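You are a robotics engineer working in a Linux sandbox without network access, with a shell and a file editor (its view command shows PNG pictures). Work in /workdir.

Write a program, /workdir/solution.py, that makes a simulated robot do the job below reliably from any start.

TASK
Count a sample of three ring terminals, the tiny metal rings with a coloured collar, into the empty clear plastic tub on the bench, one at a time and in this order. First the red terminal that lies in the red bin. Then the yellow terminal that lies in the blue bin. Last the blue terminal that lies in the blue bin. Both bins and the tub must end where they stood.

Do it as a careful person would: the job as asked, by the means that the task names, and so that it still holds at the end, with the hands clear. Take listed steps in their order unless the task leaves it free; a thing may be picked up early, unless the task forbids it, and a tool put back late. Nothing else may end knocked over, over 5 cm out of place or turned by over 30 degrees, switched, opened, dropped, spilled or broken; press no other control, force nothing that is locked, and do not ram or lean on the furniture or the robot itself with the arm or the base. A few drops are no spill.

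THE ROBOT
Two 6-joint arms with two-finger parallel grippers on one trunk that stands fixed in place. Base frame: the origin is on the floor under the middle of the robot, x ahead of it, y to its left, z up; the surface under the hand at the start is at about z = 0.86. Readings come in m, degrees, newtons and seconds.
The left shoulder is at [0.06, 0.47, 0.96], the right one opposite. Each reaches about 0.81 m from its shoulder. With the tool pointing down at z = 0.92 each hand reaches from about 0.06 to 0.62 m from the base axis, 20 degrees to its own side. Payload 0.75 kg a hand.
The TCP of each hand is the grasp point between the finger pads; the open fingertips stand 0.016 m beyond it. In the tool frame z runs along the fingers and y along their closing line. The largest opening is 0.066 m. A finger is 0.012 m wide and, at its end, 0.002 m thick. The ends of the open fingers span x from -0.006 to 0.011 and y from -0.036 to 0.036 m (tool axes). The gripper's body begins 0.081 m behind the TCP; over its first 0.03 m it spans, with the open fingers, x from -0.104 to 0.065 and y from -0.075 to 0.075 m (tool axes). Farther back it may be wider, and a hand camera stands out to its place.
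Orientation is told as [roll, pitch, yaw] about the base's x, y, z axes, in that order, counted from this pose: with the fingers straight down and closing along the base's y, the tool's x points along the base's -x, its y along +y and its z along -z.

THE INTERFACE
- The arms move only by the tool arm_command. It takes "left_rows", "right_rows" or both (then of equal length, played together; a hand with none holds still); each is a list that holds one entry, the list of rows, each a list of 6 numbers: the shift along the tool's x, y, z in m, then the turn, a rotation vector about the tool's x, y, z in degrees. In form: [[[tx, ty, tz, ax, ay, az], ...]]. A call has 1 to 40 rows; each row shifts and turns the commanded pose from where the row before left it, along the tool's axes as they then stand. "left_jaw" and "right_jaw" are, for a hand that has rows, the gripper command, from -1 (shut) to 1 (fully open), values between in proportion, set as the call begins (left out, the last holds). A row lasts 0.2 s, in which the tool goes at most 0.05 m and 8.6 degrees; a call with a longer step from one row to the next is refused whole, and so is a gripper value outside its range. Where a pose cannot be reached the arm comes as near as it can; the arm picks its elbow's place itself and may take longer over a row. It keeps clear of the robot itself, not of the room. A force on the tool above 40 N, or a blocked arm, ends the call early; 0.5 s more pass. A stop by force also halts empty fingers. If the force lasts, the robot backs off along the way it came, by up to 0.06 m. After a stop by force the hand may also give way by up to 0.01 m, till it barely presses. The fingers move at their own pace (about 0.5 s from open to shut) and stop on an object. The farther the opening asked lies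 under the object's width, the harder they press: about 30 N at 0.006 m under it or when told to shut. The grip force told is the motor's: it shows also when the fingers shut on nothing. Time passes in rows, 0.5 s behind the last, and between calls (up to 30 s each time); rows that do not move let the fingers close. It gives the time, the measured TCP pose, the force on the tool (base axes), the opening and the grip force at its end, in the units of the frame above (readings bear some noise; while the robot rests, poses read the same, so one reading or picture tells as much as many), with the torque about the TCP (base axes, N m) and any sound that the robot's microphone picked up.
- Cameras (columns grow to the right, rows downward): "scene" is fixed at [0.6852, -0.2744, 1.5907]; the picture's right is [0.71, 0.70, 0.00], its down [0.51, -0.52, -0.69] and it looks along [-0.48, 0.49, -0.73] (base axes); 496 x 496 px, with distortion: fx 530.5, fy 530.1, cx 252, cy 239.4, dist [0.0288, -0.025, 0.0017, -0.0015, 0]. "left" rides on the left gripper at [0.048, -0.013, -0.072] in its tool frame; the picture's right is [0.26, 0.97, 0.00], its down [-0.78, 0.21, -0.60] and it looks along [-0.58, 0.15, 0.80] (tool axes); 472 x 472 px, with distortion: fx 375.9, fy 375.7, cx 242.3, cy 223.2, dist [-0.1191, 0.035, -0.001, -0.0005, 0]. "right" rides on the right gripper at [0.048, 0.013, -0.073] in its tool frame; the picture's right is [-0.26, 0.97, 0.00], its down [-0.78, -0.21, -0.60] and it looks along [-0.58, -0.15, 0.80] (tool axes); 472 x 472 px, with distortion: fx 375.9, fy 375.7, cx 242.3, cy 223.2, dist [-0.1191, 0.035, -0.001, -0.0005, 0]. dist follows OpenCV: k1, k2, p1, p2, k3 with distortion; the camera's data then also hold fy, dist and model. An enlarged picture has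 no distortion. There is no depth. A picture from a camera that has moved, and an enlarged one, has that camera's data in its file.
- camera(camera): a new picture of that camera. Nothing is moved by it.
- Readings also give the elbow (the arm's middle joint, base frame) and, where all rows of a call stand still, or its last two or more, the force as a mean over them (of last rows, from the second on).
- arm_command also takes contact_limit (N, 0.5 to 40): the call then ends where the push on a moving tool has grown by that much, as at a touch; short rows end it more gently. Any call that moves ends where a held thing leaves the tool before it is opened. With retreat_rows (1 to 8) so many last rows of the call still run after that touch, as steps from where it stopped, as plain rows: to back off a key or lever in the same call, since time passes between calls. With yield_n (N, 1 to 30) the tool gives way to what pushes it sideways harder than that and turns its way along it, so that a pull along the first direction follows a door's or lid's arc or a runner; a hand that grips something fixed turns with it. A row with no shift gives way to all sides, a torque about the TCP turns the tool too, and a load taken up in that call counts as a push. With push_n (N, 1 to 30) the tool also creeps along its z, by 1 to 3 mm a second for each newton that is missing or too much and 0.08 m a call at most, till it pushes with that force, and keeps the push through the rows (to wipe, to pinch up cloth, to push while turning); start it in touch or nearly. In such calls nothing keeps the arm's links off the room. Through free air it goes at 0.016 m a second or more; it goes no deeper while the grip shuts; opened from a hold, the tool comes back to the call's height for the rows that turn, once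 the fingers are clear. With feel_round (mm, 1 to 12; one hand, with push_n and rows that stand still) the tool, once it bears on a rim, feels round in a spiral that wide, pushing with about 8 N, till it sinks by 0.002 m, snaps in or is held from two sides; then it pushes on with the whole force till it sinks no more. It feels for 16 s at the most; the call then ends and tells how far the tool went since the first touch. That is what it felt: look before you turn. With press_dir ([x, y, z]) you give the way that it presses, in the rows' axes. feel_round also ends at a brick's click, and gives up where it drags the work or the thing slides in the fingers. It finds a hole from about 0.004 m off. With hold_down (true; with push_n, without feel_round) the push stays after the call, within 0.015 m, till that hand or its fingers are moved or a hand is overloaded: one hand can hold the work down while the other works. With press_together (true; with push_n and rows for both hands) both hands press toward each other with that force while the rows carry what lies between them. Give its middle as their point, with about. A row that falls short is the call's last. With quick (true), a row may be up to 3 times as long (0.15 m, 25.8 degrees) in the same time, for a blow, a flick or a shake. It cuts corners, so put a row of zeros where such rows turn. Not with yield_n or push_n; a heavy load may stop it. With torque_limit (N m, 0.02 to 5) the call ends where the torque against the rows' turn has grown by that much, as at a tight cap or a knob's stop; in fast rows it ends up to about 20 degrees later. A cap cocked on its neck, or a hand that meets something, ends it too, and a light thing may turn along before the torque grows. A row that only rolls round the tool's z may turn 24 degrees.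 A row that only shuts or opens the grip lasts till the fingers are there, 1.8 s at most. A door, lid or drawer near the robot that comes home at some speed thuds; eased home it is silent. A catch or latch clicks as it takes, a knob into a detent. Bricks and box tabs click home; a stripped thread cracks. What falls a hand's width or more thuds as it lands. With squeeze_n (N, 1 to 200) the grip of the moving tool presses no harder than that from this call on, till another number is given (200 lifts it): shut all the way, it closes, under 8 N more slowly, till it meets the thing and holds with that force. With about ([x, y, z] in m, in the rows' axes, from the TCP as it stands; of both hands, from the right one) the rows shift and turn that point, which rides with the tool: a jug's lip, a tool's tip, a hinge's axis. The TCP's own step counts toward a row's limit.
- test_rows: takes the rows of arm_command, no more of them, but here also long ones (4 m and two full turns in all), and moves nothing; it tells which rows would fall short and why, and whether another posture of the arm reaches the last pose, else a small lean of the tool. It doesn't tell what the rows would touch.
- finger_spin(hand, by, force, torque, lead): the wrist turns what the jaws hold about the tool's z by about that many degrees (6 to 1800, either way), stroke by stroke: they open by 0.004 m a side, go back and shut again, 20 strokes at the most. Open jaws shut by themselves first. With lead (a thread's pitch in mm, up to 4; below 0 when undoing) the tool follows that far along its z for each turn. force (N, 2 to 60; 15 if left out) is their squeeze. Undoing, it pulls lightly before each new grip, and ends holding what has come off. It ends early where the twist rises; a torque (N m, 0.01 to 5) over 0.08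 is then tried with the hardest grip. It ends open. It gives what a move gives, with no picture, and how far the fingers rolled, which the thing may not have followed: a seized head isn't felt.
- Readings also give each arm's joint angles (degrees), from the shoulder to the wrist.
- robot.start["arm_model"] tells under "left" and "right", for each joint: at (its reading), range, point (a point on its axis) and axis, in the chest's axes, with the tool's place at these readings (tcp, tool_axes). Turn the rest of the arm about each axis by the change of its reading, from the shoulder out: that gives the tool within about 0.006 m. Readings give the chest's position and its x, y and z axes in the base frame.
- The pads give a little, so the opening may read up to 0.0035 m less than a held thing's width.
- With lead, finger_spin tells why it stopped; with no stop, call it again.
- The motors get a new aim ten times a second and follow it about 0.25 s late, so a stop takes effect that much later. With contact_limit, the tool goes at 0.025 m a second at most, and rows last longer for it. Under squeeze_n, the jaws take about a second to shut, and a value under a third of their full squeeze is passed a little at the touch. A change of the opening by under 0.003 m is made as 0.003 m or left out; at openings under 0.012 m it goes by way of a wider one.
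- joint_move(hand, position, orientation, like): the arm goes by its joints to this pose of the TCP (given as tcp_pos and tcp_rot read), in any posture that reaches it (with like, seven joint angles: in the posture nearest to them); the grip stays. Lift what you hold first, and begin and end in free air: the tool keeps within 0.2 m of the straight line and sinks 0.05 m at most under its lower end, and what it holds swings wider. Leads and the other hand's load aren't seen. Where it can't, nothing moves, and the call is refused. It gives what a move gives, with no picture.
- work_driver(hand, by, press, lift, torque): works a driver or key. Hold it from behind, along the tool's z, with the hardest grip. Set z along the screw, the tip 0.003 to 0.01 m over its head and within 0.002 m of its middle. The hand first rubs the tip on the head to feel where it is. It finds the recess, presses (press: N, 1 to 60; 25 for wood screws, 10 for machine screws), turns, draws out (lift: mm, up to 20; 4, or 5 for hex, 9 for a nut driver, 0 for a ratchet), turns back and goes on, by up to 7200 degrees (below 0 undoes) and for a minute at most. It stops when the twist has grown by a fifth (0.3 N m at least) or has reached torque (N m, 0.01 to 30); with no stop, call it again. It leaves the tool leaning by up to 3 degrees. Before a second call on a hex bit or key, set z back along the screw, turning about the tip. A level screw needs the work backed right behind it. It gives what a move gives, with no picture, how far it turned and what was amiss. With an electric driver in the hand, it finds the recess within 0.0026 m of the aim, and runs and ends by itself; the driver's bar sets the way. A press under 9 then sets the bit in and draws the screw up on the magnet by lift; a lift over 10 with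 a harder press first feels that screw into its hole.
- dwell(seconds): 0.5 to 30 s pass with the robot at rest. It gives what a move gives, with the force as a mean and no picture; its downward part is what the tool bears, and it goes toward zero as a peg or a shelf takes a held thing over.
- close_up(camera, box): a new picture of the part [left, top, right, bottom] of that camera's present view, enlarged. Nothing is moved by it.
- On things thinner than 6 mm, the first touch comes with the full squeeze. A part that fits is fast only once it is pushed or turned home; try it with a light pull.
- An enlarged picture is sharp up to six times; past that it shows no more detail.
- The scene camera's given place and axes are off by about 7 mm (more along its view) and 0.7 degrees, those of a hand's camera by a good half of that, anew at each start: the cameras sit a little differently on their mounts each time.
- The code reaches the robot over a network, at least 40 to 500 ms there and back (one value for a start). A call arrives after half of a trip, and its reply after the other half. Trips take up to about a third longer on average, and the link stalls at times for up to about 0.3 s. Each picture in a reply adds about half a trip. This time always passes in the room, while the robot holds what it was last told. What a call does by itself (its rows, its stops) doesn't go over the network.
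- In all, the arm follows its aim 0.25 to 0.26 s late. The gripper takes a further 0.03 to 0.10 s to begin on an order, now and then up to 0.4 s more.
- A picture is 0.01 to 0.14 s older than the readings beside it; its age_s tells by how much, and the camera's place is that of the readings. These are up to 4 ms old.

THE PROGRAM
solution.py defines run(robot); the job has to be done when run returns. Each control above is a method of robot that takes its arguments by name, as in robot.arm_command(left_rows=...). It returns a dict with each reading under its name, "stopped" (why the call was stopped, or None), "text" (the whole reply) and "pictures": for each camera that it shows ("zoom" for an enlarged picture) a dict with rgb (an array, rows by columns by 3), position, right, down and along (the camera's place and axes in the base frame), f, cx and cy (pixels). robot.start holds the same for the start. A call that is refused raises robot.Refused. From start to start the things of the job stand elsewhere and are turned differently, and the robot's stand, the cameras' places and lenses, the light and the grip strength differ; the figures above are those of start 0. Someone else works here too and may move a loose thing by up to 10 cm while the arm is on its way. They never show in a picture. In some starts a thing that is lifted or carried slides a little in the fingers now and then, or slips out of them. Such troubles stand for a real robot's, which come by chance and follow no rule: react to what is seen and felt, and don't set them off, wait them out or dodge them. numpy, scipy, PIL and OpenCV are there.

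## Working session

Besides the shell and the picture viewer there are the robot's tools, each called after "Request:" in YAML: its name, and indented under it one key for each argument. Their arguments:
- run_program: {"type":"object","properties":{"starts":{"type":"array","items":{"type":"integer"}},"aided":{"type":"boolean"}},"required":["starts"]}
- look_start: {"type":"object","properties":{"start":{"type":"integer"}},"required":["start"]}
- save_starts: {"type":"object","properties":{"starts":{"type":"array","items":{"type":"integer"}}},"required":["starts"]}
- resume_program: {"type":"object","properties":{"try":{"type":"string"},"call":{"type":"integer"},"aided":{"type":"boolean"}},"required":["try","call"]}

Start 0 reads:
t: 0.0
left_tcp_pos: [0.2971, 0.1928, 1.1518]
left_tcp_rot: [0.3, 0.4, -0.1]
left_force: [0.0, 0.2, -0.3]
left_torque: [0.0, -0.04, -0.03]
left_gripper_width: 0.0659
left_finger_force: 0.0
left_joint angles: [49.4, 4.5, 0.0, 66.6, 0.1, 109.4, 49.3]
left_elbow: [0.114, 0.4069, 1.2543]
right_tcp_pos: [0.2835, -0.0614, 1.1058]
right_tcp_rot: [-0.7, 0.3, 0.0]
right_force: [-1.0, -1.5, -0.9]
right_torque: [-0.03, -0.01, -0.02]
right_gripper_width: 0.0659
right_finger_force: 0.1
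right_joint angles: [61.3, 26.4, 0.0, 43.5, 0.0, 110.9, 61.3]
right_elbow: [0.15, -0.306, 1.2019]
chest position: [0.0, 0.0002, 0.96]
chest axes: [[1.0, 0.0, 0.0], [0.0, 1.0, 0.0], [0.0, 0.0, 1.0]]
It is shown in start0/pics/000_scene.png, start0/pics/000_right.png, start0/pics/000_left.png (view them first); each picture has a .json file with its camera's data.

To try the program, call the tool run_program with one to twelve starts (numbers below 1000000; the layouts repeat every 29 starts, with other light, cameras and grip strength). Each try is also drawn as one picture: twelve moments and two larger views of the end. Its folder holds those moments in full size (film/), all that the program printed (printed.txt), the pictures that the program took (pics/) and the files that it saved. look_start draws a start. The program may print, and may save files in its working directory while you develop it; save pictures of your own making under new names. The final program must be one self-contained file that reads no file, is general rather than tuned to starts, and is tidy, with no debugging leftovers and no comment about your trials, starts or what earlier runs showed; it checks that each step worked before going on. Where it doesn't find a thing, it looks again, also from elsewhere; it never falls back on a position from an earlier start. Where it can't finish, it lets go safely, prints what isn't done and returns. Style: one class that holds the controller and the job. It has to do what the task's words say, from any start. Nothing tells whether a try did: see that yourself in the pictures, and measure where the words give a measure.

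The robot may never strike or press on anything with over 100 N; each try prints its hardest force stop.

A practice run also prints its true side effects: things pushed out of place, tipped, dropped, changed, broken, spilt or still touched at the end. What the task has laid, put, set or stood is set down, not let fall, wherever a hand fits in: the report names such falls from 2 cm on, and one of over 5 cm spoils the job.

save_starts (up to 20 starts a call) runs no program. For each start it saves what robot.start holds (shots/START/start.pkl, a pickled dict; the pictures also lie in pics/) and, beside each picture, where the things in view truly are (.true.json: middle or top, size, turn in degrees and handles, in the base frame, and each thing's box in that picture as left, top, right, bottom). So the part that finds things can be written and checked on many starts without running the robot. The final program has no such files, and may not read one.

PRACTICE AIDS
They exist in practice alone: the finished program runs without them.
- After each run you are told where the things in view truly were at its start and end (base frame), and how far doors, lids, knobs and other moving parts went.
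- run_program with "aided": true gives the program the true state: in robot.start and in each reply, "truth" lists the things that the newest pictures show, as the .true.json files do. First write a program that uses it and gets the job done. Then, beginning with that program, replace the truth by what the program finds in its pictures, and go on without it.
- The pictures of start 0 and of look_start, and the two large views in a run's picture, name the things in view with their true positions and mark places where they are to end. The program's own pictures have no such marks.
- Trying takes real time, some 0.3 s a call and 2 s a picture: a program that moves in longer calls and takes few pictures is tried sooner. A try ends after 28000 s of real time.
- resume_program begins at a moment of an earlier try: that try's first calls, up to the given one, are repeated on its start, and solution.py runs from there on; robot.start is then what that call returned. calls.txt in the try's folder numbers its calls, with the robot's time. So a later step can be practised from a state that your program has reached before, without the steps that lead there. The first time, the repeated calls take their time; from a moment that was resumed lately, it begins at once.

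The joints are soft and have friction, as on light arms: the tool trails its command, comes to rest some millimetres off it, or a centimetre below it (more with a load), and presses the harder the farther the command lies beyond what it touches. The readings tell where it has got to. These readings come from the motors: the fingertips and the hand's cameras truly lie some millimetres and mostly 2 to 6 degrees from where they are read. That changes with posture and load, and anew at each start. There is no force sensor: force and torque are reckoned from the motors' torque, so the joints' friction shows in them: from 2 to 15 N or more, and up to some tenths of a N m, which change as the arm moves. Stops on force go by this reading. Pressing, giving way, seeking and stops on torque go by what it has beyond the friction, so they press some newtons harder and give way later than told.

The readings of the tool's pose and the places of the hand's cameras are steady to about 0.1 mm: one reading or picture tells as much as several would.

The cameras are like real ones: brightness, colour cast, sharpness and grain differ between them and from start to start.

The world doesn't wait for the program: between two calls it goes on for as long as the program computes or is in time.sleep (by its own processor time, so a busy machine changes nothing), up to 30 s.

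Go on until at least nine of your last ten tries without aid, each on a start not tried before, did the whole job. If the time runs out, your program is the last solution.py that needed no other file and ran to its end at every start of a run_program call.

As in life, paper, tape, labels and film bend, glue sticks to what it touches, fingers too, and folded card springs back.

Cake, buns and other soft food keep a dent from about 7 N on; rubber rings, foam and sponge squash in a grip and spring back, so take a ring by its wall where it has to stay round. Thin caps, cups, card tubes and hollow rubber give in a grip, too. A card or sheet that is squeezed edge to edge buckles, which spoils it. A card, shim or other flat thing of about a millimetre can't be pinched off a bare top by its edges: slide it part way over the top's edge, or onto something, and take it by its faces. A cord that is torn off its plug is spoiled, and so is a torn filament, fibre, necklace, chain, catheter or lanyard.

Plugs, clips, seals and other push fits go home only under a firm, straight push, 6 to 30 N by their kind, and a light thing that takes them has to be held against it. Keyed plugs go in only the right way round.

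```bash
cd /workdir; ls -laR . | head -50; cat start0/pics/*.json; nproc; free -g; python3 -c "import cv2, scipy, numpy; print(cv2.__version__, scipy.__version__, numpy.__version__)"; pip list 2>/dev/null
```

```text
.:
total 16
drwxr-xr-x  4 agent agent 4096 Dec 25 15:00 .
drwxr-xr-x 22 root  root  4096 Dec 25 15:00 ..
drwxr-xr-x  2 agent agent 4096 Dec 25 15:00 pics
drwxr-xr-x  3 agent agent 4096 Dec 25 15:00 start0

./pics:
total 8
drwxr-xr-x 2 agent agent 4096 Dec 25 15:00 .
drwxr-xr-x 4 agent agent 4096 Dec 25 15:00 ..

./start0:
total 12
drwxr-xr-x 3 agent agent 4096 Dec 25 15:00 .
drwxr-xr-x 4 agent agent 4096 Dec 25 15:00 ..
drwxr-xr-x 2 agent agent 4096 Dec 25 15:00 pics

./start0/pics:
total 1012
drwxr-xr-x 2 agent agent   4096 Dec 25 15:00 .
drwxr-xr-x 3 agent agent   4096 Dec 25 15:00 ..
-rw-r--r-- 1 agent agent    276 Jan  1  1970 000_left.json
-rw-r--r-- 1 agent agent 325628 Jan  1  1970 000_left.png
-rw-r--r-- 1 agent agent    278 Jan  1  1970 000_right.json
-rw-r--r-- 1 agent agent 337107 Jan  1  1970 000_right.png
-rw-r--r-- 1 agent agent    274 Jan  1  1970 000_scene.json
-rw-r--r-- 1 agent agent 344294 Jan  1  1970 000_scene.png
{"position": [0.2495, 0.1788, 1.2244], "right": [-0.2533, 0.9674, 0.0071], "down": [0.7801, 0.1998, 0.5928], "along": [0.5721, 0.1557, -0.8053], "f": 375.9, "cx": 242.3, "cy": 223.2, "fy": 375.7, "dist": [-0.1191, 0.035, -0.001, -0.0005, 0], "model": "radial", "age_s": 0.023}{"position": [0.2356, -0.0482, 1.1784], "right": [0.2566, 0.9664, -0.0122], "down": [0.7783, -0.1992, 0.5955], "along": [0.5731, -0.1623, -0.8032], "f": 375.9, "cx": 242.3, "cy": 223.2, "fy": 375.7, "dist": [-0.1191, 0.035, -0.001, -0.0005, 0], "model": "radial", "age_s": 0.04}{"position": [0.6852, -0.2744, 1.5907], "right": [0.7125, 0.7016, 0.0], "down":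 [0.5112, -0.5191, -0.685], "along": [-0.4806, 0.4881, -0.7286], "f": 530.5, "cx": 252.0, "cy": 239.4, "fy": 530.1, "dist": [0.0288, -0.025, 0.0017, -0.0015, 0], "model": "radial", "age_s": 0.11}2
               total        used        free      shared  buff/cache   available
Mem:               3           0           3           0           0           3
Swap:              0           0           0
4.12.0 1.16.1 2.3.5
```

View /workdir/start0/pics/000_scene.png

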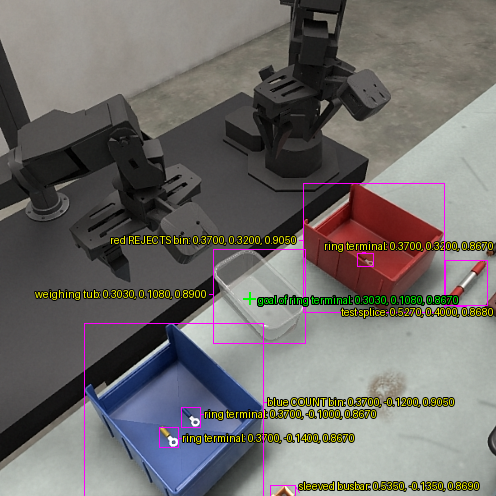

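View /workdir/start0/pics/000_right.png

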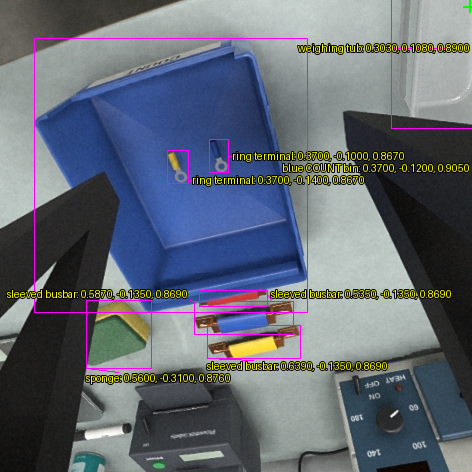

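View /workdir/start0/pics/000_left.png

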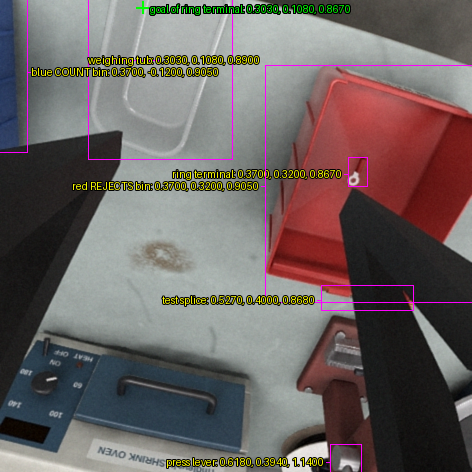

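Request:
save_starts:
  starts: [0,1,2,3,4,5,6,7,8,9,10,11,12,13,14,15,16,17,18,19]

```text
shots/0: start.pkl, pics/000_scene.true.json, pics/000_right.true.json, pics/000_left.true.json
shots/1: start.pkl, pics/000_scene.true.json, pics/000_right.true.json, pics/000_left.true.json
shots/2: start.pkl, pics/000_scene.true.json, pics/000_right.true.json, pics/000_left.true.json
shots/3: start.pkl, pics/000_scene.true.json, pics/000_right.true.json, pics/000_left.true.json
shots/4: start.pkl, pics/000_scene.true.json, pics/000_right.true.json, pics/000_left.true.json
shots/5: start.pkl, pics/000_scene.true.json, pics/000_right.true.json, pics/000_left.true.json
shots/6: start.pkl, pics/000_scene.true.json, pics/000_right.true.json, pics/000_left.true.json
shots/7: start.pkl, pics/000_scene.true.json, pics/000_right.true.json, pics/000_left.true.json
shots/8: start.pkl, pics/000_scene.true.json, pics/000_right.true.json, pics/000_left.true.json
shots/9: start.pkl, pics/000_scene.true.json, pics/000_right.true.json, pics/000_left.true.json
shots/10: start.pkl, pics/000_scene.true.json, pics/000_right.true.json, pics/000_left.true.json
shots/11: start.pkl, pics/000_scene.true.json, pics/000_right.true.json, pics/000_left.true.json
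shots/12: start.pkl, pics/000_scene.true.json, pics/000_right.true.json, pics/000_left.true.json
shots/13: start.pkl, pics/000_scene.true.json, pics/000_right.true.json, pics/000_left.true.json
shots/14: start.pkl, pics/000_scene.true.json, pics/000_right.true.json, pics/000_left.true.json
shots/15: start.pkl, pics/000_scene.true.json, pics/000_right.true.json, pics/000_left.true.json
shots/16: start.pkl, pics/000_scene.true.json, pics/000_right.true.json, pics/000_left.true.json
shots/17: start.pkl, pics/000_scene.true.json, pics/000_right.true.json, pics/000_left.true.json
shots/18: start.pkl, pics/000_scene.true.json, pics/000_right.true.json, pics/000_left.true.json
shots/19: start.pkl, pics/000_scene.true.json, pics/000_right.true.json, pics/000_left.true.json
```

```bash
cd /workdir; ls -R shots/0; cat shots/0/pics/000_scene.true.json; echo; python3 -c "
import pickle
d=pickle.load(open('shots/0/start.pkl','rb'))
for k,v in d.items():
    if k=='pictures':
        for c,p in v.items(): print(c,{a:(b if a!='rgb' else b.shape) for a,b in p.items()})
    else: print(k,':',v)
"
```

```text
shots/0:
pics
start.pkl

shots/0/pics:
000_left.json
000_left.png
000_left.true.json
000_right.json
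000_right.png
000_right.true.json
000_scene.json
000_scene.png
000_scene.true.json
{"time_s": 0.0, "things": [{"name": "ring terminal", "centre": [0.37, 0.32, 0.867], "size": [0.012, 0.033, 0.007], "yaw": -90.0, "tilt": 0, "foot_top_z": [0.864, 0.871], "box": [357, 253, 373, 266]}, {"name": "weighing tub", "centre": [0.303, 0.108, 0.89], "size": [0.162, 0.09, 0.061], "yaw": -7.0, "tilt": 0, "foot_top_z": [0.86, 0.921], "box": [213, 249, 305, 343]}, {"name": "ring terminal", "centre": [0.37, -0.14, 0.867], "size": [0.012, 0.033, 0.007], "yaw": -90.0, "tilt": 0, "foot_top_z": [0.864, 0.871], "box": [159, 427, 178, 447]}, {"name": "ring terminal", "centre": [0.37, -0.1, 0.867], "size": [0.012, 0.033, 0.007], "yaw": -90.0, "tilt": 0, "foot_top_z": [0.864, 0.871], "box": [181, 407, 200, 427]}, {"name": "blue COUNT bin", "centre": [0.37, -0.12, 0.905], "size": [0.15, 0.19, 0.09], "yaw": -90.0, "tilt": 0, "foot_top_z": [0.86, 0.95], "handles": [[0.278, -0.12, 0.905]], "box": [84, 323, 263, 498]}, {"name": "red REJECTS bin", "centre": [0.37, 0.32, 0.905], "size": [0.15, 0.19, 0.09], "yaw": -90.0, "tilt": 0, "foot_top_z": [0.86, 0.95], "handles": [[0.278, 0.32, 0.905]], "box": [303, 183, 444, 312]}, {"name": "sleeved busbar", "centre": [0.535, -0.135, 0.869], "size": [0.124, 0.022, 0.018], "yaw": -92.0, "tilt": 0, "foot_top_z": [0.86, 0.877], "box": [270, 485, 295, 497]}, {"name": "press lever", "centre": [0.618, 0.394, 1.14], "handles": [[0.595, 0.394, 1.223]], "moves": "turns", "axis": [0.0, -1.0, 0.0], "pivot": [0.65, 0.394, 1.02], "now": -0.0, "shut_open": [0.0, 70.0]}, {"name": "sleeved busbar", "centre": [0.587, -0.135, 0.869], "size": [0.124, 0.022, 0.018], "yaw": -92.0, "tilt": 0, "foot_top_z": [0.86, 0.877]}, {"name": "test splice", "centre": [0.527, 0.4, 0.868], "size":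 [0.124, 0.015, 0.015], "yaw": -89.0, "tilt": 0, "foot_top_z": [0.86, 0.875], "box": [445, 260, 487, 305]}, {"name": "sleeved busbar", "centre": [0.639, -0.135, 0.869], "size": [0.124, 0.022, 0.018], "yaw": -87.0, "tilt": 0, "foot_top_z": [0.86, 0.877]}, {"name": "sponge", "centre": [0.56, -0.31, 0.876], "corners": [[0.599, -0.348, 0.863], [0.58, -0.26, 0.863], [0.521, -0.272, 0.863], [0.54, -0.36, 0.889]], "top_z": 0.892}]}
stopped : None
text : t: 0.0
left_tcp_pos: [0.2971, 0.1928, 1.1518]
left_tcp_rot: [0.3, 0.4, -0.1]
left_force: [0.0, 0.2, -0.3]
left_torque: [0.0, -0.04, -0.03]
left_gripper_width: 0.0659
left_finger_force: 0.0
left_joint angles: [49.4, 4.5, 0.0, 66.6, 0.1, 109.4, 49.3]
left_elbow: [0.114, 0.4069, 1.2543]
right_tcp_pos: [0.2835, -0.0614, 1.1058]
right_tcp_rot: [-0.7, 0.3, 0.0]
right_force: [-1.0, -1.5, -0.9]
right_torque: [-0.03, -0.01, -0.02]
right_gripper_width: 0.0659
right_finger_force: 0.1
right_joint angles: [61.3, 26.4, 0.0, 43.5, 0.0, 110.9, 61.3]
right_elbow: [0.15, -0.306, 1.2019]
chest position: [0.0, 0.0002, 0.96]
chest axes: [[1.0, 0.0, 0.0], [0.0, 1.0, 0.0], [0.0, 0.0, 1.0]]
t : 0.0
left_tcp_pos : [0.2971, 0.1928, 1.1518]
left_tcp_rot : [0.3, 0.4, -0.1]
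left_force : [0.0, 0.2, -0.3]
left_torque : [0.0, -0.04, -0.03]
left_gripper_width : 0.0659
left_finger_force : 0.0
left_joint angles : [49.4, 4.5, 0.0, 66.6, 0.1, 109.4, 49.3]
left_elbow : [0.114, 0.4069, 1.2543]
right_tcp_pos : [0.2835, -0.0614, 1.1058]
right_tcp_rot : [-0.7, 0.3, 0.0]
right_force : [-1.0, -1.5, -0.9]
right_torque : [-0.03, -0.01, -0.02]
right_gripper_width : 0.0659
right_finger_force : 0.1
right_joint angles : [61.3, 26.4, 0.0, 43.5, 0.0, 110.9, 61.3]
right_elbow : [0.15, -0.306, 1.2019]
chest position : [0.0, 0.0002, 0.96]
chest axes : [[1.0, 0.0, 0.0], [0.0, 1.0, 0.0], [0.0, 0.0, 1.0]]
scene {'position': array([ 0.6852, -0.2744,  1.5907]), 'right': array([0.7125, 0.7016, 0.    ]), 'down': array([ 0.5112, -0.5191, -0.685 ]), 'along': array([-0.4806,  0.4881, -0.7286]), 'f': 530.5, 'cx': 252.0, 'cy': 239.4, 'fy': 530.1, 'dist': array([ 0.0288, -0.025 ,  0.0017, -0.0015,  0.    ]), 'model': 'radial', 'age_s': 0.11, 'rgb': (496, 496, 3)}
right {'position': array([ 0.2356, -0.0482,  1.1784]), 'right': array([ 0.2566,  0.9664, -0.0122]), 'down': array([ 0.7783, -0.1992,  0.5955]), 'along': array([ 0.5731, -0.1623, -0.8032]), 'f': 375.9, 'cx': 242.3, 'cy': 223.2, 'fy': 375.7, 'dist': array([-0.1191,  0.035 , -0.001 , -0.0005,  0.    ]), 'model': 'radial', 'age_s': 0.04, 'rgb': (472, 472, 3)}
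left {'position': array([0.2495, 0.1788, 1.2244]), 'right': array([-0.2533,  0.9674,  0.0071]), 'down': array([0.7801, 0.1998, 0.5928]), 'along': array([ 0.5721,  0.1557, -0.8053]), 'f': 375.9, 'cx': 242.3, 'cy': 223.2, 'fy': 375.7, 'dist': array([-0.1191,  0.035 , -0.001 , -0.0005,  0.    ]), 'model': 'radial', 'age_s': 0.023, 'rgb': (472, 472, 3)}
arm_model : {'left': {'at': [49.4, 4.47, 0.0, 66.61, 0.14, 109.44, 49.29], 'range': [[-175.0, 175.0], [-104.0, 70.0], [0.0, 0.0], [2.0, 178.0], [-175.0, 175.0], [-105.0, 126.0], [-175.0, 175.0]], 'point': [[0.06, 0.47, -0.048], [0.06, 0.47, 0.0], [0.06, 0.47, 0.0], [0.1139, 0.4072, 0.2944], [0.237, 0.2635, 0.3593], [0.2986, 0.1917, 0.3917], [0.2977, 0.1923, 0.287]], 'axis': [[0.0, 0.0, -1.0], [0.7592, 0.6508, 0.0], [0.0, 0.0, 0.0], [0.7592, 0.6508, 0.0], [-0.6157, 0.7182, -0.3243], [0.7597, 0.6502, -0.0023], [0.0077, -0.0055, 1.0]], 'slides': [False, False, False, False, False, False, False], 'tcp': [0.2971, 0.1928, 0.192], 'tool_axes': [[-1.0, 0.0017, 0.0069], [0.0018, 1.0, 0.0054], [-0.0069, 0.0055, -1.0]]}, 'right': {'at': [61.33, 26.39, 0.0, 43.47, -0.01, 110.9, 61.26], 'range': [[-175.0, 175.0], [-104.0, 70.0], [0.0, 0.0], [2.0, 178.0], [-175.0, 175.0], [-105.0, 126.0], [-175.0, 175.0]], 'point': [[0.06, -0.47, -0.0481], [0.06, -0.47, 0.0], [0.06, -0.47, 0.0], [0.1496, -0.3062, 0.2423], [0.2397, -0.1415, 0.3111], [0.2847, -0.0591, 0.3456], [0.2841, -0.0603, 0.2408]], 'axis': [[0.0, 0.0, 1.0], [-0.8774, 0.4798, 0.0], [0.0, 0.0, 0.0], [-0.8774, 0.4798, 0.0], [0.4504, 0.8237, 0.3443], [-0.8774, 0.4798, -0.0002], [-0.0062, -0.0117, -0.9999]], 'slides': [False, False, False, False, False, False, False], 'tcp': [0.2835, -0.0614, 0.1458], 'tool_axes': [[-1.0, -0.0003, 0.0054], [-0.0004, 0.9999, -0.0117], [-0.0054, -0.0117, -0.9999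]]}}
```

```bash
cd /workdir; cat > summ.py <<'E'
import json,glob,pickle,sys
for s in map(int,sys.argv[1:]):
    d=pickle.load(open(f'shots/{s}/start.pkl','rb'))
    things={}
    for c in ['scene','left','right']:
        for t in json.load(open(f'shots/{s}/pics/000_{c}.true.json'))['things']:
            things[(t['name'],tuple(t['centre']))]=t
    print('== ',s,'L',d['left_tcp_pos'],d['left_tcp_rot'],'R',d['right_tcp_pos'],d['right_tcp_rot'],'cam',d['pictures']['scene']['position'], d['pictures']['scene']['f'], d['pictures']['left']['f'],d['chest position'])
    for k,t in sorted(things.items()):
        if any(w in k[0] for w in ['terminal','tub','bin']):
            print('   ',k[0],t['centre'],t.get('size'),t.get('yaw'),t.get('tilt'),t.get('foot_top_z'))
    print('    others:',sorted(set(k[0] for k in things if not any(w in k[0] for w in ['terminal','tub','bin']))))
E
python3 summ.py $(seq 0 19)
python3 - <<'E'
import cv2,numpy as np
for c in ['scene','left','right']:
    ims=[cv2.imread(f'/workdir/shots/{s}/pics/000_{c}.png') for s in range(12)]
    ims=[cv2.resize(i,(400,400)) for i in ims]
    cv2.imwrite(f'/workdir/m_{c}.png',np.vstack([np.hstack(ims[i*4:i*4+4]) for i in range(3)]))
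E
```

```text
==  0 L [0.2971, 0.1928, 1.1518] [0.3, 0.4, -0.1] R [0.2835, -0.0614, 1.1058] [-0.7, 0.3, 0.0] cam [ 0.6852 -0.2744  1.5907] 530.5 375.9 [0.0, 0.0002, 0.96]
    blue COUNT bin [0.37, -0.12, 0.905] [0.15, 0.19, 0.09] -90.0 0 [0.86, 0.95]
    red REJECTS bin [0.37, 0.32, 0.905] [0.15, 0.19, 0.09] -90.0 0 [0.86, 0.95]
    ring terminal [0.37, -0.14, 0.867] [0.012, 0.033, 0.007] -90.0 0 [0.864, 0.871]
    ring terminal [0.37, -0.1, 0.867] [0.012, 0.033, 0.007] -90.0 0 [0.864, 0.871]
    ring terminal [0.37, 0.32, 0.867] [0.012, 0.033, 0.007] -90.0 0 [0.864, 0.871]
    weighing tub [0.303, 0.108, 0.89] [0.162, 0.09, 0.061] -7.0 0 [0.86, 0.921]
    others: ['press lever', 'sleeved busbar', 'sponge', 'test splice']
==  1 L [0.2645, 0.1197, 1.1065] [0.6, 0.4, -0.1] R [0.2989, -0.1906, 1.1386] [-0.5, 0.4, 0.1] cam [ 0.7077 -0.3909  1.9672] 676.0 375.9 [0.0001, 0.0001, 0.9601]
    blue COUNT bin [0.32, -0.17, 0.905] [0.15, 0.19, 0.09] -90.0 0 [0.86, 0.95]
    red REJECTS bin [0.32, 0.27, 0.905] [0.15, 0.19, 0.09] -90.0 0 [0.86, 0.95]
    ring terminal [0.32, -0.19, 0.867] [0.012, 0.033, 0.007] -90.0 0 [0.864, 0.871]
    ring terminal [0.32, -0.15, 0.867] [0.012, 0.033, 0.007] -90.0 0 [0.864, 0.871]
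    ring terminal [0.321, 0.27, 0.867] [0.012, 0.033, 0.007] -90.0 0 [0.864, 0.871]
    weighing tub [0.287, -0.013, 0.89] [0.162, 0.09, 0.061] 13.0 0 [0.86, 0.921]
    others: ['oven temperature dial', 'press lever', 'press ram', 'sleeved busbar', 'sponge', 'test splice']
==  2 L [0.2686, 0.1102, 1.1062] [0.6, 0.3, -0.1] R [0.2674, -0.1112, 1.1065] [-0.5, 0.3, 0.0] cam [ 0.4851 -0.1074  1.7854] 526.7 375.9 [0.0001, 0.0002, 0.9599]
    blue COUNT bin [0.37, -0.17, 0.905] [0.15, 0.19, 0.09] -90.0 0 [0.86, 0.95]
    red REJECTS bin [0.37, 0.27, 0.905] [0.15, 0.19, 0.09] -90.0 0 [0.86, 0.95]
    ring terminal [0.37, -0.19, 0.867] [0.012, 0.033, 0.007] -90.0 0 [0.864, 0.871]
    ring terminal [0.37, -0.15, 0.867] [0.012, 0.033, 0.007] -90.0 0 [0.864, 0.871]
    ring terminal [0.37, 0.27, 0.867] [0.012, 0.033, 0.007] -90.0 0 [0.864, 0.871]
    weighing tub [0.331, 0.0, 0.89] [0.162, 0.09, 0.061] -90.0 0 [0.86, 0.921]
    others: ['press lever', 'press ram', 'sleeved busbar', 'sponge', 'test splice']
==  3 L [0.2877, 0.0429, 1.106] [0.7, 0.3, 0.0] R [0.2593, -0.1304, 1.1315] [-0.5, 0.1, 0.0] cam [ 0.7309 -0.1718  1.6059] 519.4 375.9 [-0.0001, -0.0, 0.96]
    blue COUNT bin [0.32, -0.22, 0.905] [0.15, 0.19, 0.09] -90.0 0 [0.86, 0.95]
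    red REJECTS bin [0.32, 0.22, 0.905] [0.15, 0.19, 0.09] -90.0 0 [0.86, 0.95]
    ring terminal [0.32, -0.24, 0.867] [0.012, 0.033, 0.007] -90.0 0 [0.864, 0.871]
    ring terminal [0.32, -0.2, 0.867] [0.012, 0.033, 0.007] -90.0 0 [0.864, 0.871]
    ring terminal [0.321, 0.22, 0.867] [0.012, 0.033, 0.007] -90.0 0 [0.864, 0.871]
    weighing tub [0.279, 0.016, 0.89] [0.162, 0.09, 0.061] -103.0 0 [0.86, 0.921]
    others: ['oven temperature dial', 'press lever', 'press ram', 'sleeved busbar', 'test splice']
==  4 L [0.2805, 0.0762, 1.1064] [0.6, 0.3, -0.1] R [0.2625, -0.1229, 1.107] [-0.5, 0.3, 0.1] cam [ 0.7216 -0.3351  1.5793] 537.2 375.9 [-0.0001, 0.0001, 0.96]
    blue COUNT bin [0.37, -0.22, 0.905] [0.15, 0.19, 0.09] -90.0 0 [0.86, 0.95]
    red REJECTS bin [0.37, 0.22, 0.905] [0.15, 0.19, 0.09] -90.0 0 [0.86, 0.95]
    ring terminal [0.37, -0.24, 0.867] [0.012, 0.033, 0.007] -90.0 0 [0.864, 0.871]
    ring terminal [0.37, -0.2, 0.867] [0.012, 0.033, 0.007] -90.0 0 [0.864, 0.871]
    ring terminal [0.371, 0.22, 0.867] [0.012, 0.033, 0.007] -90.0 0 [0.864, 0.871]
    weighing tub [0.319, 0.04, 0.89] [0.162, 0.09, 0.061] -98.0 0 [0.86, 0.921]
    others: ['press lever', 'press ram', 'sleeved busbar', 'test splice']
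==  5 L [0.2744, 0.0946, 1.1068] [0.6, 0.3, -0.1] R [0.287, -0.2083, 1.1574] [-0.5, 0.3, 0.0] cam [0.7228 0.1997 1.6036] 583.7 375.9 [-0.0, -0.0002, 0.9599]
    blue COUNT bin [0.32, -0.22, 0.905] [0.15, 0.19, 0.09] -90.0 0 [0.86, 0.95]
    red REJECTS bin [0.32, 0.22, 0.905] [0.15, 0.19, 0.09] -90.0 0 [0.86, 0.95]
    ring terminal [0.32, -0.24, 0.867] [0.012, 0.033, 0.007] -90.0 0 [0.864, 0.871]
    ring terminal [0.32, -0.2, 0.867] [0.012, 0.033, 0.007] -90.0 0 [0.864, 0.871]
    ring terminal [0.32, 0.22, 0.867] [0.012, 0.033, 0.007] -90.0 0 [0.864, 0.871]
    weighing tub [0.259, 0.047, 0.89] [0.162, 0.09, 0.061] -19.0 0 [0.86, 0.921]
    others: ['press lever', 'press ram', 'sleeved busbar', 'sponge', 'test splice']
==  6 L [0.2774, 0.0859, 1.1062] [0.7, 0.3, 0.1] R [0.3018, -0.1858, 1.1514] [-0.5, 0.4, 0.1] cam [0.4371 0.2435 1.785 ] 544.0 375.9 [0.0002, 0.0001, 0.9601]
    blue COUNT bin [0.42, -0.22, 0.905] [0.15, 0.19, 0.09] -90.0 0 [0.86, 0.95]
    red REJECTS bin [0.42, 0.22, 0.905] [0.15, 0.19, 0.09] -90.0 0 [0.86, 0.95]
    ring terminal [0.42, -0.24, 0.867] [0.012, 0.033, 0.007] -90.0 0 [0.864, 0.871]
    ring terminal [0.42, -0.2, 0.867] [0.012, 0.033, 0.007] -90.0 0 [0.864, 0.871]
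    ring terminal [0.421, 0.22, 0.867] [0.012, 0.033, 0.007] -90.0 0 [0.864, 0.871]
    weighing tub [0.397, 0.039, 0.89] [0.162, 0.09, 0.061] 18.0 0 [0.86, 0.921]
    others: ['sleeved busbar']
==  7 L [0.2628, 0.1237, 1.1066] [0.6, 0.3, -0.1] R [0.2631, -0.1227, 1.1069] [-0.5, 0.3, 0.1] cam [0.7208 0.1873 1.6551] 489.2 375.9 [-0.0002, -0.0, 0.9599]
    blue COUNT bin [0.37, -0.17, 0.905] [0.15, 0.19, 0.09] -90.0 0 [0.86, 0.95]
    red REJECTS bin [0.37, 0.27, 0.905] [0.15, 0.19, 0.09] -90.0 0 [0.86, 0.95]
    ring terminal [0.37, -0.19, 0.867] [0.012, 0.033, 0.007] -90.0 0 [0.864, 0.871]
    ring terminal [0.37, -0.15, 0.867] [0.012, 0.033, 0.007] -90.0 0 [0.864, 0.871]
    ring terminal [0.371, 0.27, 0.867] [0.012, 0.033, 0.007] -90.0 0 [0.864, 0.871]
    weighing tub [0.322, -0.008, 0.89] [0.162, 0.09, 0.061] -12.0 0 [0.86, 0.921]
    others: ['press lever', 'press ram', 'sleeved busbar', 'sponge', 'test splice']
==  8 L [0.2809, 0.0735, 1.1055] [0.8, 0.4, -0.1] R [0.2923, -0.2002, 1.1083] [-0.3, 0.3, 0.0] cam [ 0.6645 -0.5078  1.9845] 676.0 375.9 [0.0, 0.0, 0.96]
    blue COUNT bin [0.37, -0.22, 0.905] [0.15, 0.19, 0.09] -90.0 0 [0.86, 0.95]
    red REJECTS bin [0.37, 0.22, 0.905] [0.15, 0.19, 0.09] -90.0 0 [0.86, 0.95]
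    ring terminal [0.37, -0.24, 0.867] [0.012, 0.033, 0.007] -90.0 0 [0.864, 0.871]
    ring terminal [0.37, -0.2, 0.867] [0.012, 0.033, 0.007] -90.0 0 [0.864, 0.871]
    ring terminal [0.371, 0.22, 0.867] [0.012, 0.033, 0.007] -90.0 0 [0.864, 0.871]
    weighing tub [0.293, 0.043, 0.89] [0.162, 0.09, 0.061] 75.0 0 [0.86, 0.921]
    others: ['press lever', 'press ram', 'sleeved busbar', 'sponge', 'test splice']
==  9 L [0.2676, 0.1116, 1.1069] [0.5, 0.2, 0.0] R [0.2694, -0.1072, 1.1063] [-0.6, 0.3, -0.1] cam [ 0.5656 -0.2486  1.6773] 508.2 375.9 [0.0, 0.0, 0.9601]
    blue COUNT bin [0.32, -0.17, 0.905] [0.15, 0.19, 0.09] -90.0 0 [0.86, 0.95]
    red REJECTS bin [0.32, 0.27, 0.905] [0.15, 0.19, 0.09] -90.0 0 [0.86, 0.95]
    ring terminal [0.32, -0.19, 0.867] [0.012, 0.033, 0.007] -90.0 0 [0.864, 0.871]
    ring terminal [0.32, -0.15, 0.867] [0.012, 0.033, 0.007] -90.0 0 [0.864, 0.871]
    ring terminal [0.32, 0.27, 0.867] [0.012, 0.033, 0.007] -90.0 0 [0.864, 0.871]
    weighing tub [0.281, 0.014, 0.89] [0.162, 0.09, 0.061] 97.0 0 [0.86, 0.921]
    others: ['oven temperature dial', 'press lever', 'sleeved busbar', 'sponge', 'test splice']
==  10 L [0.2754, 0.0939, 1.1068] [0.6, 0.2, 0.0] R [0.2616, -0.1249, 1.1069] [-0.4, 0.2, 0.1] cam [0.7274 0.1606 1.6523] 500.3 375.9 [0.0001, -0.0002, 0.96]
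    blue COUNT bin [0.37, -0.17, 0.905] [0.15, 0.19, 0.09] -90.0 0 [0.86, 0.95]
    red REJECTS bin [0.37, 0.27, 0.905] [0.15, 0.19, 0.09] -90.0 0 [0.86, 0.95]
    ring terminal [0.37, -0.19, 0.867] [0.012, 0.033, 0.007] -90.0 0 [0.864, 0.871]
    ring terminal [0.37, -0.15, 0.867] [0.012, 0.033, 0.007] -90.0 0 [0.864, 0.871]
    ring terminal [0.371, 0.27, 0.867] [0.012, 0.033, 0.007] -90.0 0 [0.864, 0.871]
    weighing tub [0.307, 0.007, 0.89] [0.162, 0.09, 0.061] 102.0 0 [0.86, 0.921]
    others: ['press lever', 'sleeved busbar', 'sponge', 'test splice']
==  11 L [0.2761, 0.0902, 1.1065] [0.6, 0.3, 0.0] R [0.3381, -0.2468, 1.1077] [-0.4, 0.4, 0.1] cam [ 0.9472 -0.5509  1.7597] 676.0 375.9 [-0.0001, 0.0, 0.96]
    blue COUNT bin [0.37, -0.22, 0.905] [0.15, 0.19, 0.09] -90.0 0 [0.86, 0.95]
    red REJECTS bin [0.37, 0.22, 0.905] [0.15, 0.19, 0.09] -90.0 0 [0.86, 0.95]
    ring terminal [0.37, -0.24, 0.867] [0.012, 0.033, 0.007] -90.0 0 [0.864, 0.871]
    ring terminal [0.37, -0.2, 0.867] [0.012, 0.033, 0.007] -90.0 0 [0.864, 0.871]
    ring terminal [0.37, 0.22, 0.867] [0.012, 0.033, 0.007] -90.0 0 [0.864, 0.871]
    weighing tub [0.327, 0.033, 0.89] [0.162, 0.09, 0.061] -152.0 0 [0.86, 0.921]
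    others: ['oven temperature dial', 'press lever', 'press ram', 'sleeved busbar', 'sponge', 'test splice']
==  12 L [0.2984, 0.191, 1.1075] [0.5, 0.3, -0.1] R [0.2716, -0.1016, 1.107] [-0.5, 0.3, 0.1] cam [0.7822 0.2917 1.6169] 511.4 375.9 [0.0001, -0.0, 0.96]
    blue COUNT bin [0.42, -0.12, 0.905] [0.15, 0.19, 0.09] -90.0 0 [0.86, 0.95]
    red REJECTS bin [0.42, 0.32, 0.905] [0.15, 0.19, 0.09] -90.0 0 [0.86, 0.95]
    ring terminal [0.42, -0.14, 0.867] [0.012, 0.033, 0.007] -90.0 0 [0.864, 0.871]
    ring terminal [0.42, -0.1, 0.867] [0.012, 0.033, 0.007] -90.0 0 [0.864, 0.871]
    ring terminal [0.421, 0.32, 0.867] [0.012, 0.033, 0.007] -90.0 0 [0.864, 0.871]
    weighing tub [0.356, 0.057, 0.89] [0.162, 0.09, 0.061] -144.0 0 [0.86, 0.921]
    others: ['press lever', 'press ram', 'sleeved busbar']
==  13 L [0.2899, 0.2044, 1.1288] [0.5, 0.4, 0.0] R [0.2807, -0.0741, 1.1059] [-0.6, 0.3, 0.0] cam [0.7664 0.1674 1.62  ] 484.1 375.9 [0.0001, -0.0, 0.9602]
    blue COUNT bin [0.37, -0.12, 0.905] [0.15, 0.19, 0.09] -90.0 0 [0.86, 0.95]
    red REJECTS bin [0.37, 0.32, 0.905] [0.15, 0.19, 0.09] -90.0 0 [0.86, 0.95]
    ring terminal [0.37, -0.14, 0.867] [0.012, 0.033, 0.007] -90.0 0 [0.864, 0.871]
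    ring terminal [0.37, -0.1, 0.867] [0.012, 0.033, 0.007] -90.0 0 [0.864, 0.871]
    ring terminal [0.371, 0.32, 0.867] [0.012, 0.033, 0.007] -90.0 0 [0.864, 0.871]
    weighing tub [0.306, 0.085, 0.89] [0.162, 0.09, 0.061] -52.0 0 [0.86, 0.921]
    others: ['press lever', 'press ram', 'sleeved busbar', 'sponge', 'test splice']
==  14 L [0.2625, 0.1236, 1.1073] [0.4, 0.3, -0.1] R [0.2694, -0.1086, 1.1071] [-0.6, 0.3, 0.0] cam [ 0.9741 -0.2972  1.8217] 676.0 375.9 [0.0001, 0.0002, 0.96]
    blue COUNT bin [0.37, -0.12, 0.905] [0.15, 0.19, 0.09] -90.0 0 [0.86, 0.95]
    red REJECTS bin [0.37, 0.32, 0.905] [0.15, 0.19, 0.09] -90.0 0 [0.86, 0.95]
    ring terminal [0.37, -0.14, 0.867] [0.012, 0.033, 0.007] -90.0 0 [0.864, 0.871]
    ring terminal [0.37, -0.1, 0.867] [0.012, 0.033, 0.007] -90.0 0 [0.864, 0.871]
    ring terminal [0.371, 0.32, 0.867] [0.012, 0.033, 0.007] -90.0 0 [0.864, 0.871]
    weighing tub [0.315, 0.042, 0.89] [0.162, 0.09, 0.061] -23.0 0 [0.86, 0.921]
    others: ['press lever', 'sleeved busbar', 'sponge', 'test splice']
==  15 L [0.2889, 0.2058, 1.1076] [0.5, 0.3, 0.0] R [0.2834, -0.0626, 1.1063] [-0.7, 0.3, 0.1] cam [0.694  0.1017 1.6616] 486.1 375.9 [-0.0, 0.0001, 0.96]
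    blue COUNT bin [0.32, -0.12, 0.905] [0.15, 0.19, 0.09] -90.0 0 [0.86, 0.95]
    red REJECTS bin [0.32, 0.32, 0.905] [0.15, 0.19, 0.09] -90.0 0 [0.86, 0.95]
    ring terminal [0.32, -0.14, 0.867] [0.012, 0.033, 0.007] -90.0 0 [0.864, 0.871]
    ring terminal [0.32, -0.1, 0.867] [0.012, 0.033, 0.007] -90.0 0 [0.864, 0.871]
    ring terminal [0.32, 0.32, 0.867] [0.012, 0.033, 0.007] -90.0 0 [0.864, 0.871]
    weighing tub [0.28, 0.148, 0.89] [0.162, 0.09, 0.061] -168.0 0 [0.86, 0.921]
    others: ['oven temperature dial', 'press lever', 'sleeved busbar', 'sponge', 'test splice']
==  16 L [0.3128, 0.1672, 1.1064] [0.6, 0.4, -0.1] R [0.2649, -0.1186, 1.1067] [-0.5, 0.2, -0.1] cam [ 0.6581 -0.2718  1.6698] 496.9 375.9 [-0.0002, -0.0001, 0.9601]
    blue COUNT bin [0.42, -0.17, 0.905] [0.15, 0.19, 0.09] -90.0 0 [0.86, 0.95]
    red REJECTS bin [0.42, 0.27, 0.905] [0.15, 0.19, 0.09] -90.0 0 [0.86, 0.95]
    ring terminal [0.42, -0.19, 0.867] [0.012, 0.033, 0.007] -90.0 0 [0.864, 0.871]
    ring terminal [0.42, -0.15, 0.867] [0.012, 0.033, 0.007] -90.0 0 [0.864, 0.871]
    ring terminal [0.42, 0.27, 0.867] [0.012, 0.033, 0.007] -90.0 0 [0.864, 0.871]
    weighing tub [0.372, 0.068, 0.89] [0.162, 0.09, 0.061] 174.0 0 [0.86, 0.921]
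    others: ['press lever', 'press ram', 'sleeved busbar', 'test splice']
==  17 L [0.2872, 0.044, 1.1055] [0.7, 0.4, -0.1] R [0.2907, -0.2027, 1.1079] [-0.4, 0.3, 0.0] cam [ 0.7717 -0.1868  1.614 ] 528.2 375.9 [0.0, 0.0001, 0.9598]
    blue COUNT bin [0.37, -0.22, 0.905] [0.15, 0.19, 0.09] -90.0 0 [0.86, 0.95]
    red REJECTS bin [0.37, 0.22, 0.905] [0.15, 0.19, 0.09] -90.0 0 [0.86, 0.95]
    ring terminal [0.37, -0.24, 0.867] [0.012, 0.033, 0.007] -90.0 0 [0.864, 0.871]
    ring terminal [0.37, -0.2, 0.867] [0.012, 0.033, 0.007] -90.0 0 [0.864, 0.871]
    ring terminal [0.37, 0.22, 0.867] [0.012, 0.033, 0.007] -90.0 0 [0.864, 0.871]
    weighing tub [0.348, -0.011, 0.89] [0.162, 0.09, 0.061] -86.0 0 [0.86, 0.921]
    others: ['press lever', 'sleeved busbar', 'sponge', 'test splice']
==  18 L [0.2772, 0.0854, 1.1064] [0.6, 0.4, -0.1] R [0.3082, -0.1752, 1.1291] [-0.4, 0.4, 0.1] cam [0.8335 0.0902 1.6082] 481.1 375.9 [0.0, 0.0001, 0.96]
    blue COUNT bin [0.42, -0.17, 0.905] [0.15, 0.19, 0.09] -90.0 0 [0.86, 0.95]
    red REJECTS bin [0.42, 0.27, 0.905] [0.15, 0.19, 0.09] -90.0 0 [0.86, 0.95]
    ring terminal [0.42, -0.19, 0.867] [0.012, 0.033, 0.007] -90.0 0 [0.864, 0.871]
    ring terminal [0.42, -0.15, 0.867] [0.012, 0.033, 0.007] -90.0 0 [0.864, 0.871]
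    ring terminal [0.42, 0.27, 0.867] [0.012, 0.033, 0.007] -90.0 0 [0.864, 0.871]
    weighing tub [0.36, 0.028, 0.89] [0.162, 0.09, 0.061] -107.0 0 [0.86, 0.921]
    others: ['sleeved busbar', 'sponge']
==  19 L [0.2752, 0.0931, 1.1362] [0.7, 0.3, -0.1] R [0.2624, -0.1241, 1.1397] [-0.5, 0.2, 0.0] cam [ 0.8243 -0.1761  1.5312] 520.1 375.9 [0.0002, -0.0, 0.96]
    blue COUNT bin [0.37, -0.17, 0.905] [0.15, 0.19, 0.09] -90.0 0 [0.86, 0.95]
    red REJECTS bin [0.37, 0.27, 0.905] [0.15, 0.19, 0.09] -90.0 0 [0.86, 0.95]
    ring terminal [0.37, -0.19, 0.867] [0.012, 0.033, 0.007] -90.0 0 [0.864, 0.871]
    ring terminal [0.37, -0.15, 0.867] [0.012, 0.033, 0.007] -90.0 0 [0.864, 0.871]
    ring terminal [0.37, 0.27, 0.867] [0.012, 0.033, 0.007] -90.0 0 [0.864, 0.871]
    weighing tub [0.333, 0.036, 0.89] [0.162, 0.09, 0.061] -128.0 0 [0.86, 0.921]
    others: ['press lever', 'sleeved busbar', 'test splice']
```

View /workdir/m_scene.png

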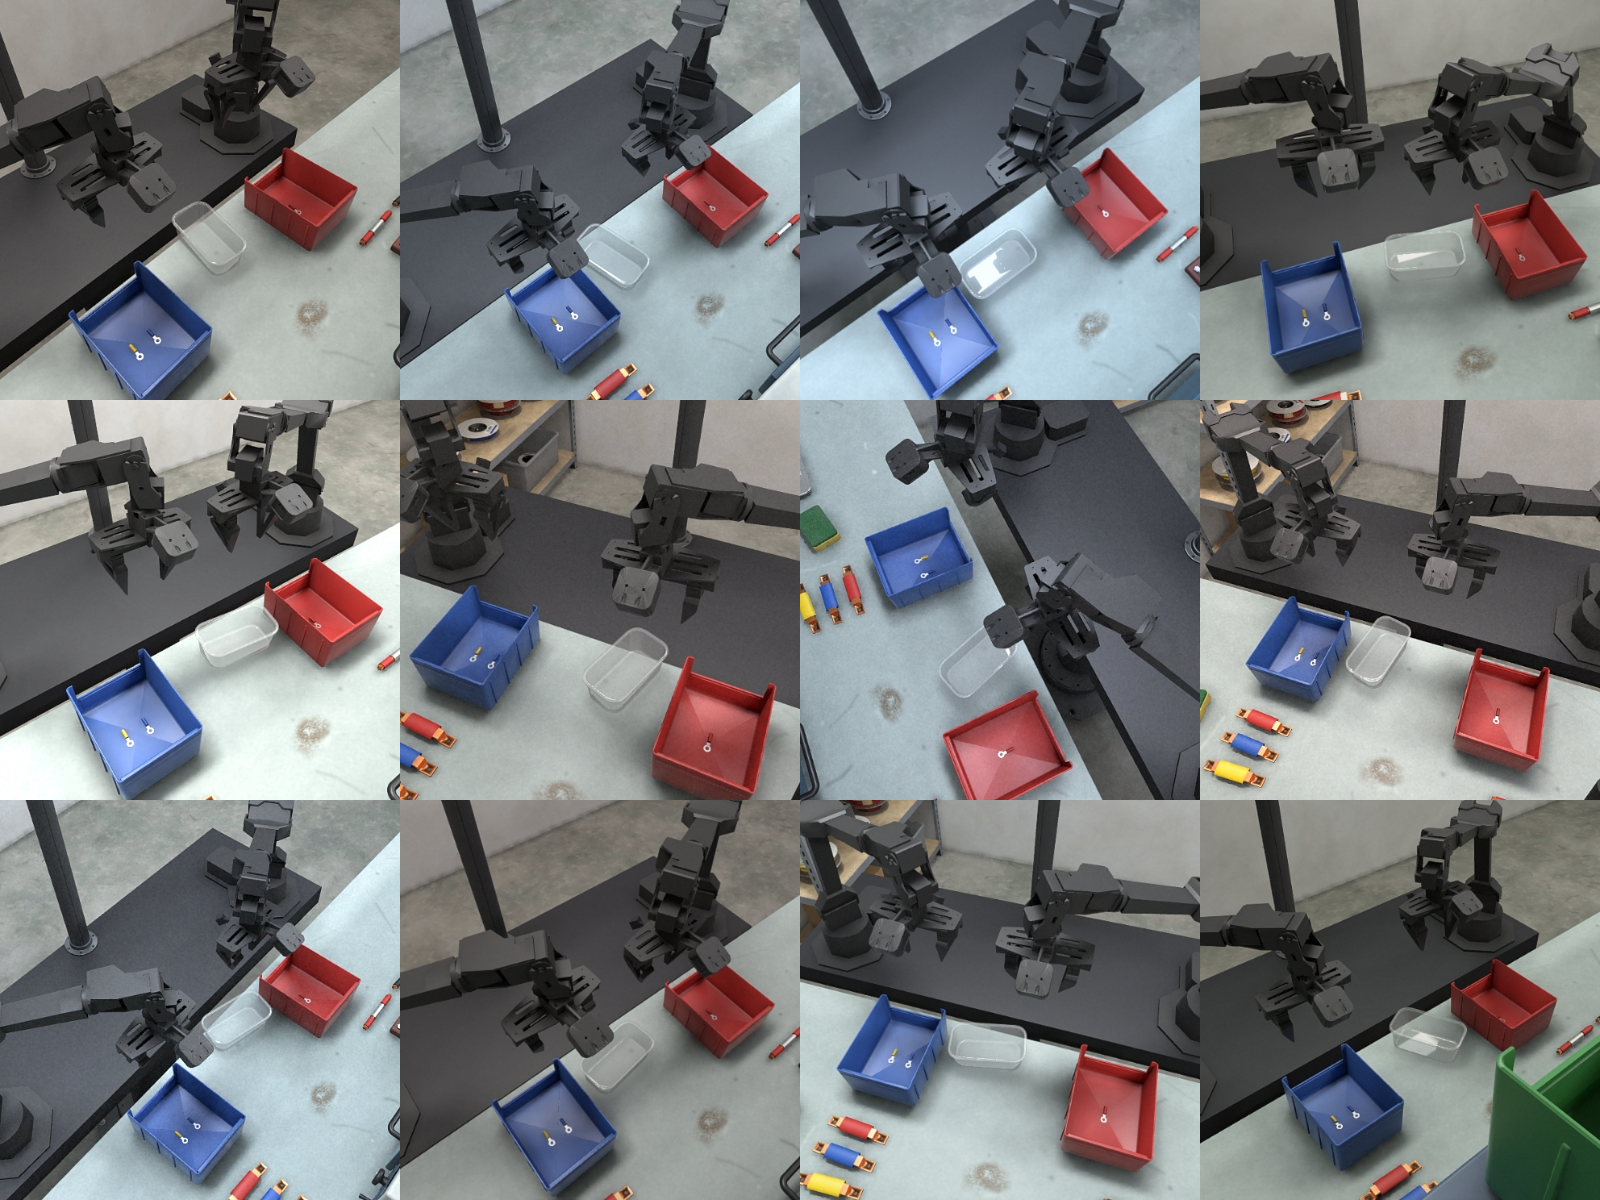

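```bash
cd /workdir; python3 - <<'E'
import cv2,numpy as np
ims=[cv2.imread(f'/workdir/shots/{s}/pics/000_{c}.png') for s in [1,4,6] for c in ['right','left']]
cv2.imwrite('m.png',np.vstack([np.hstack(ims[0::2]),np.hstack(ims[1::2])]))
E
```

```text
(no output)
```

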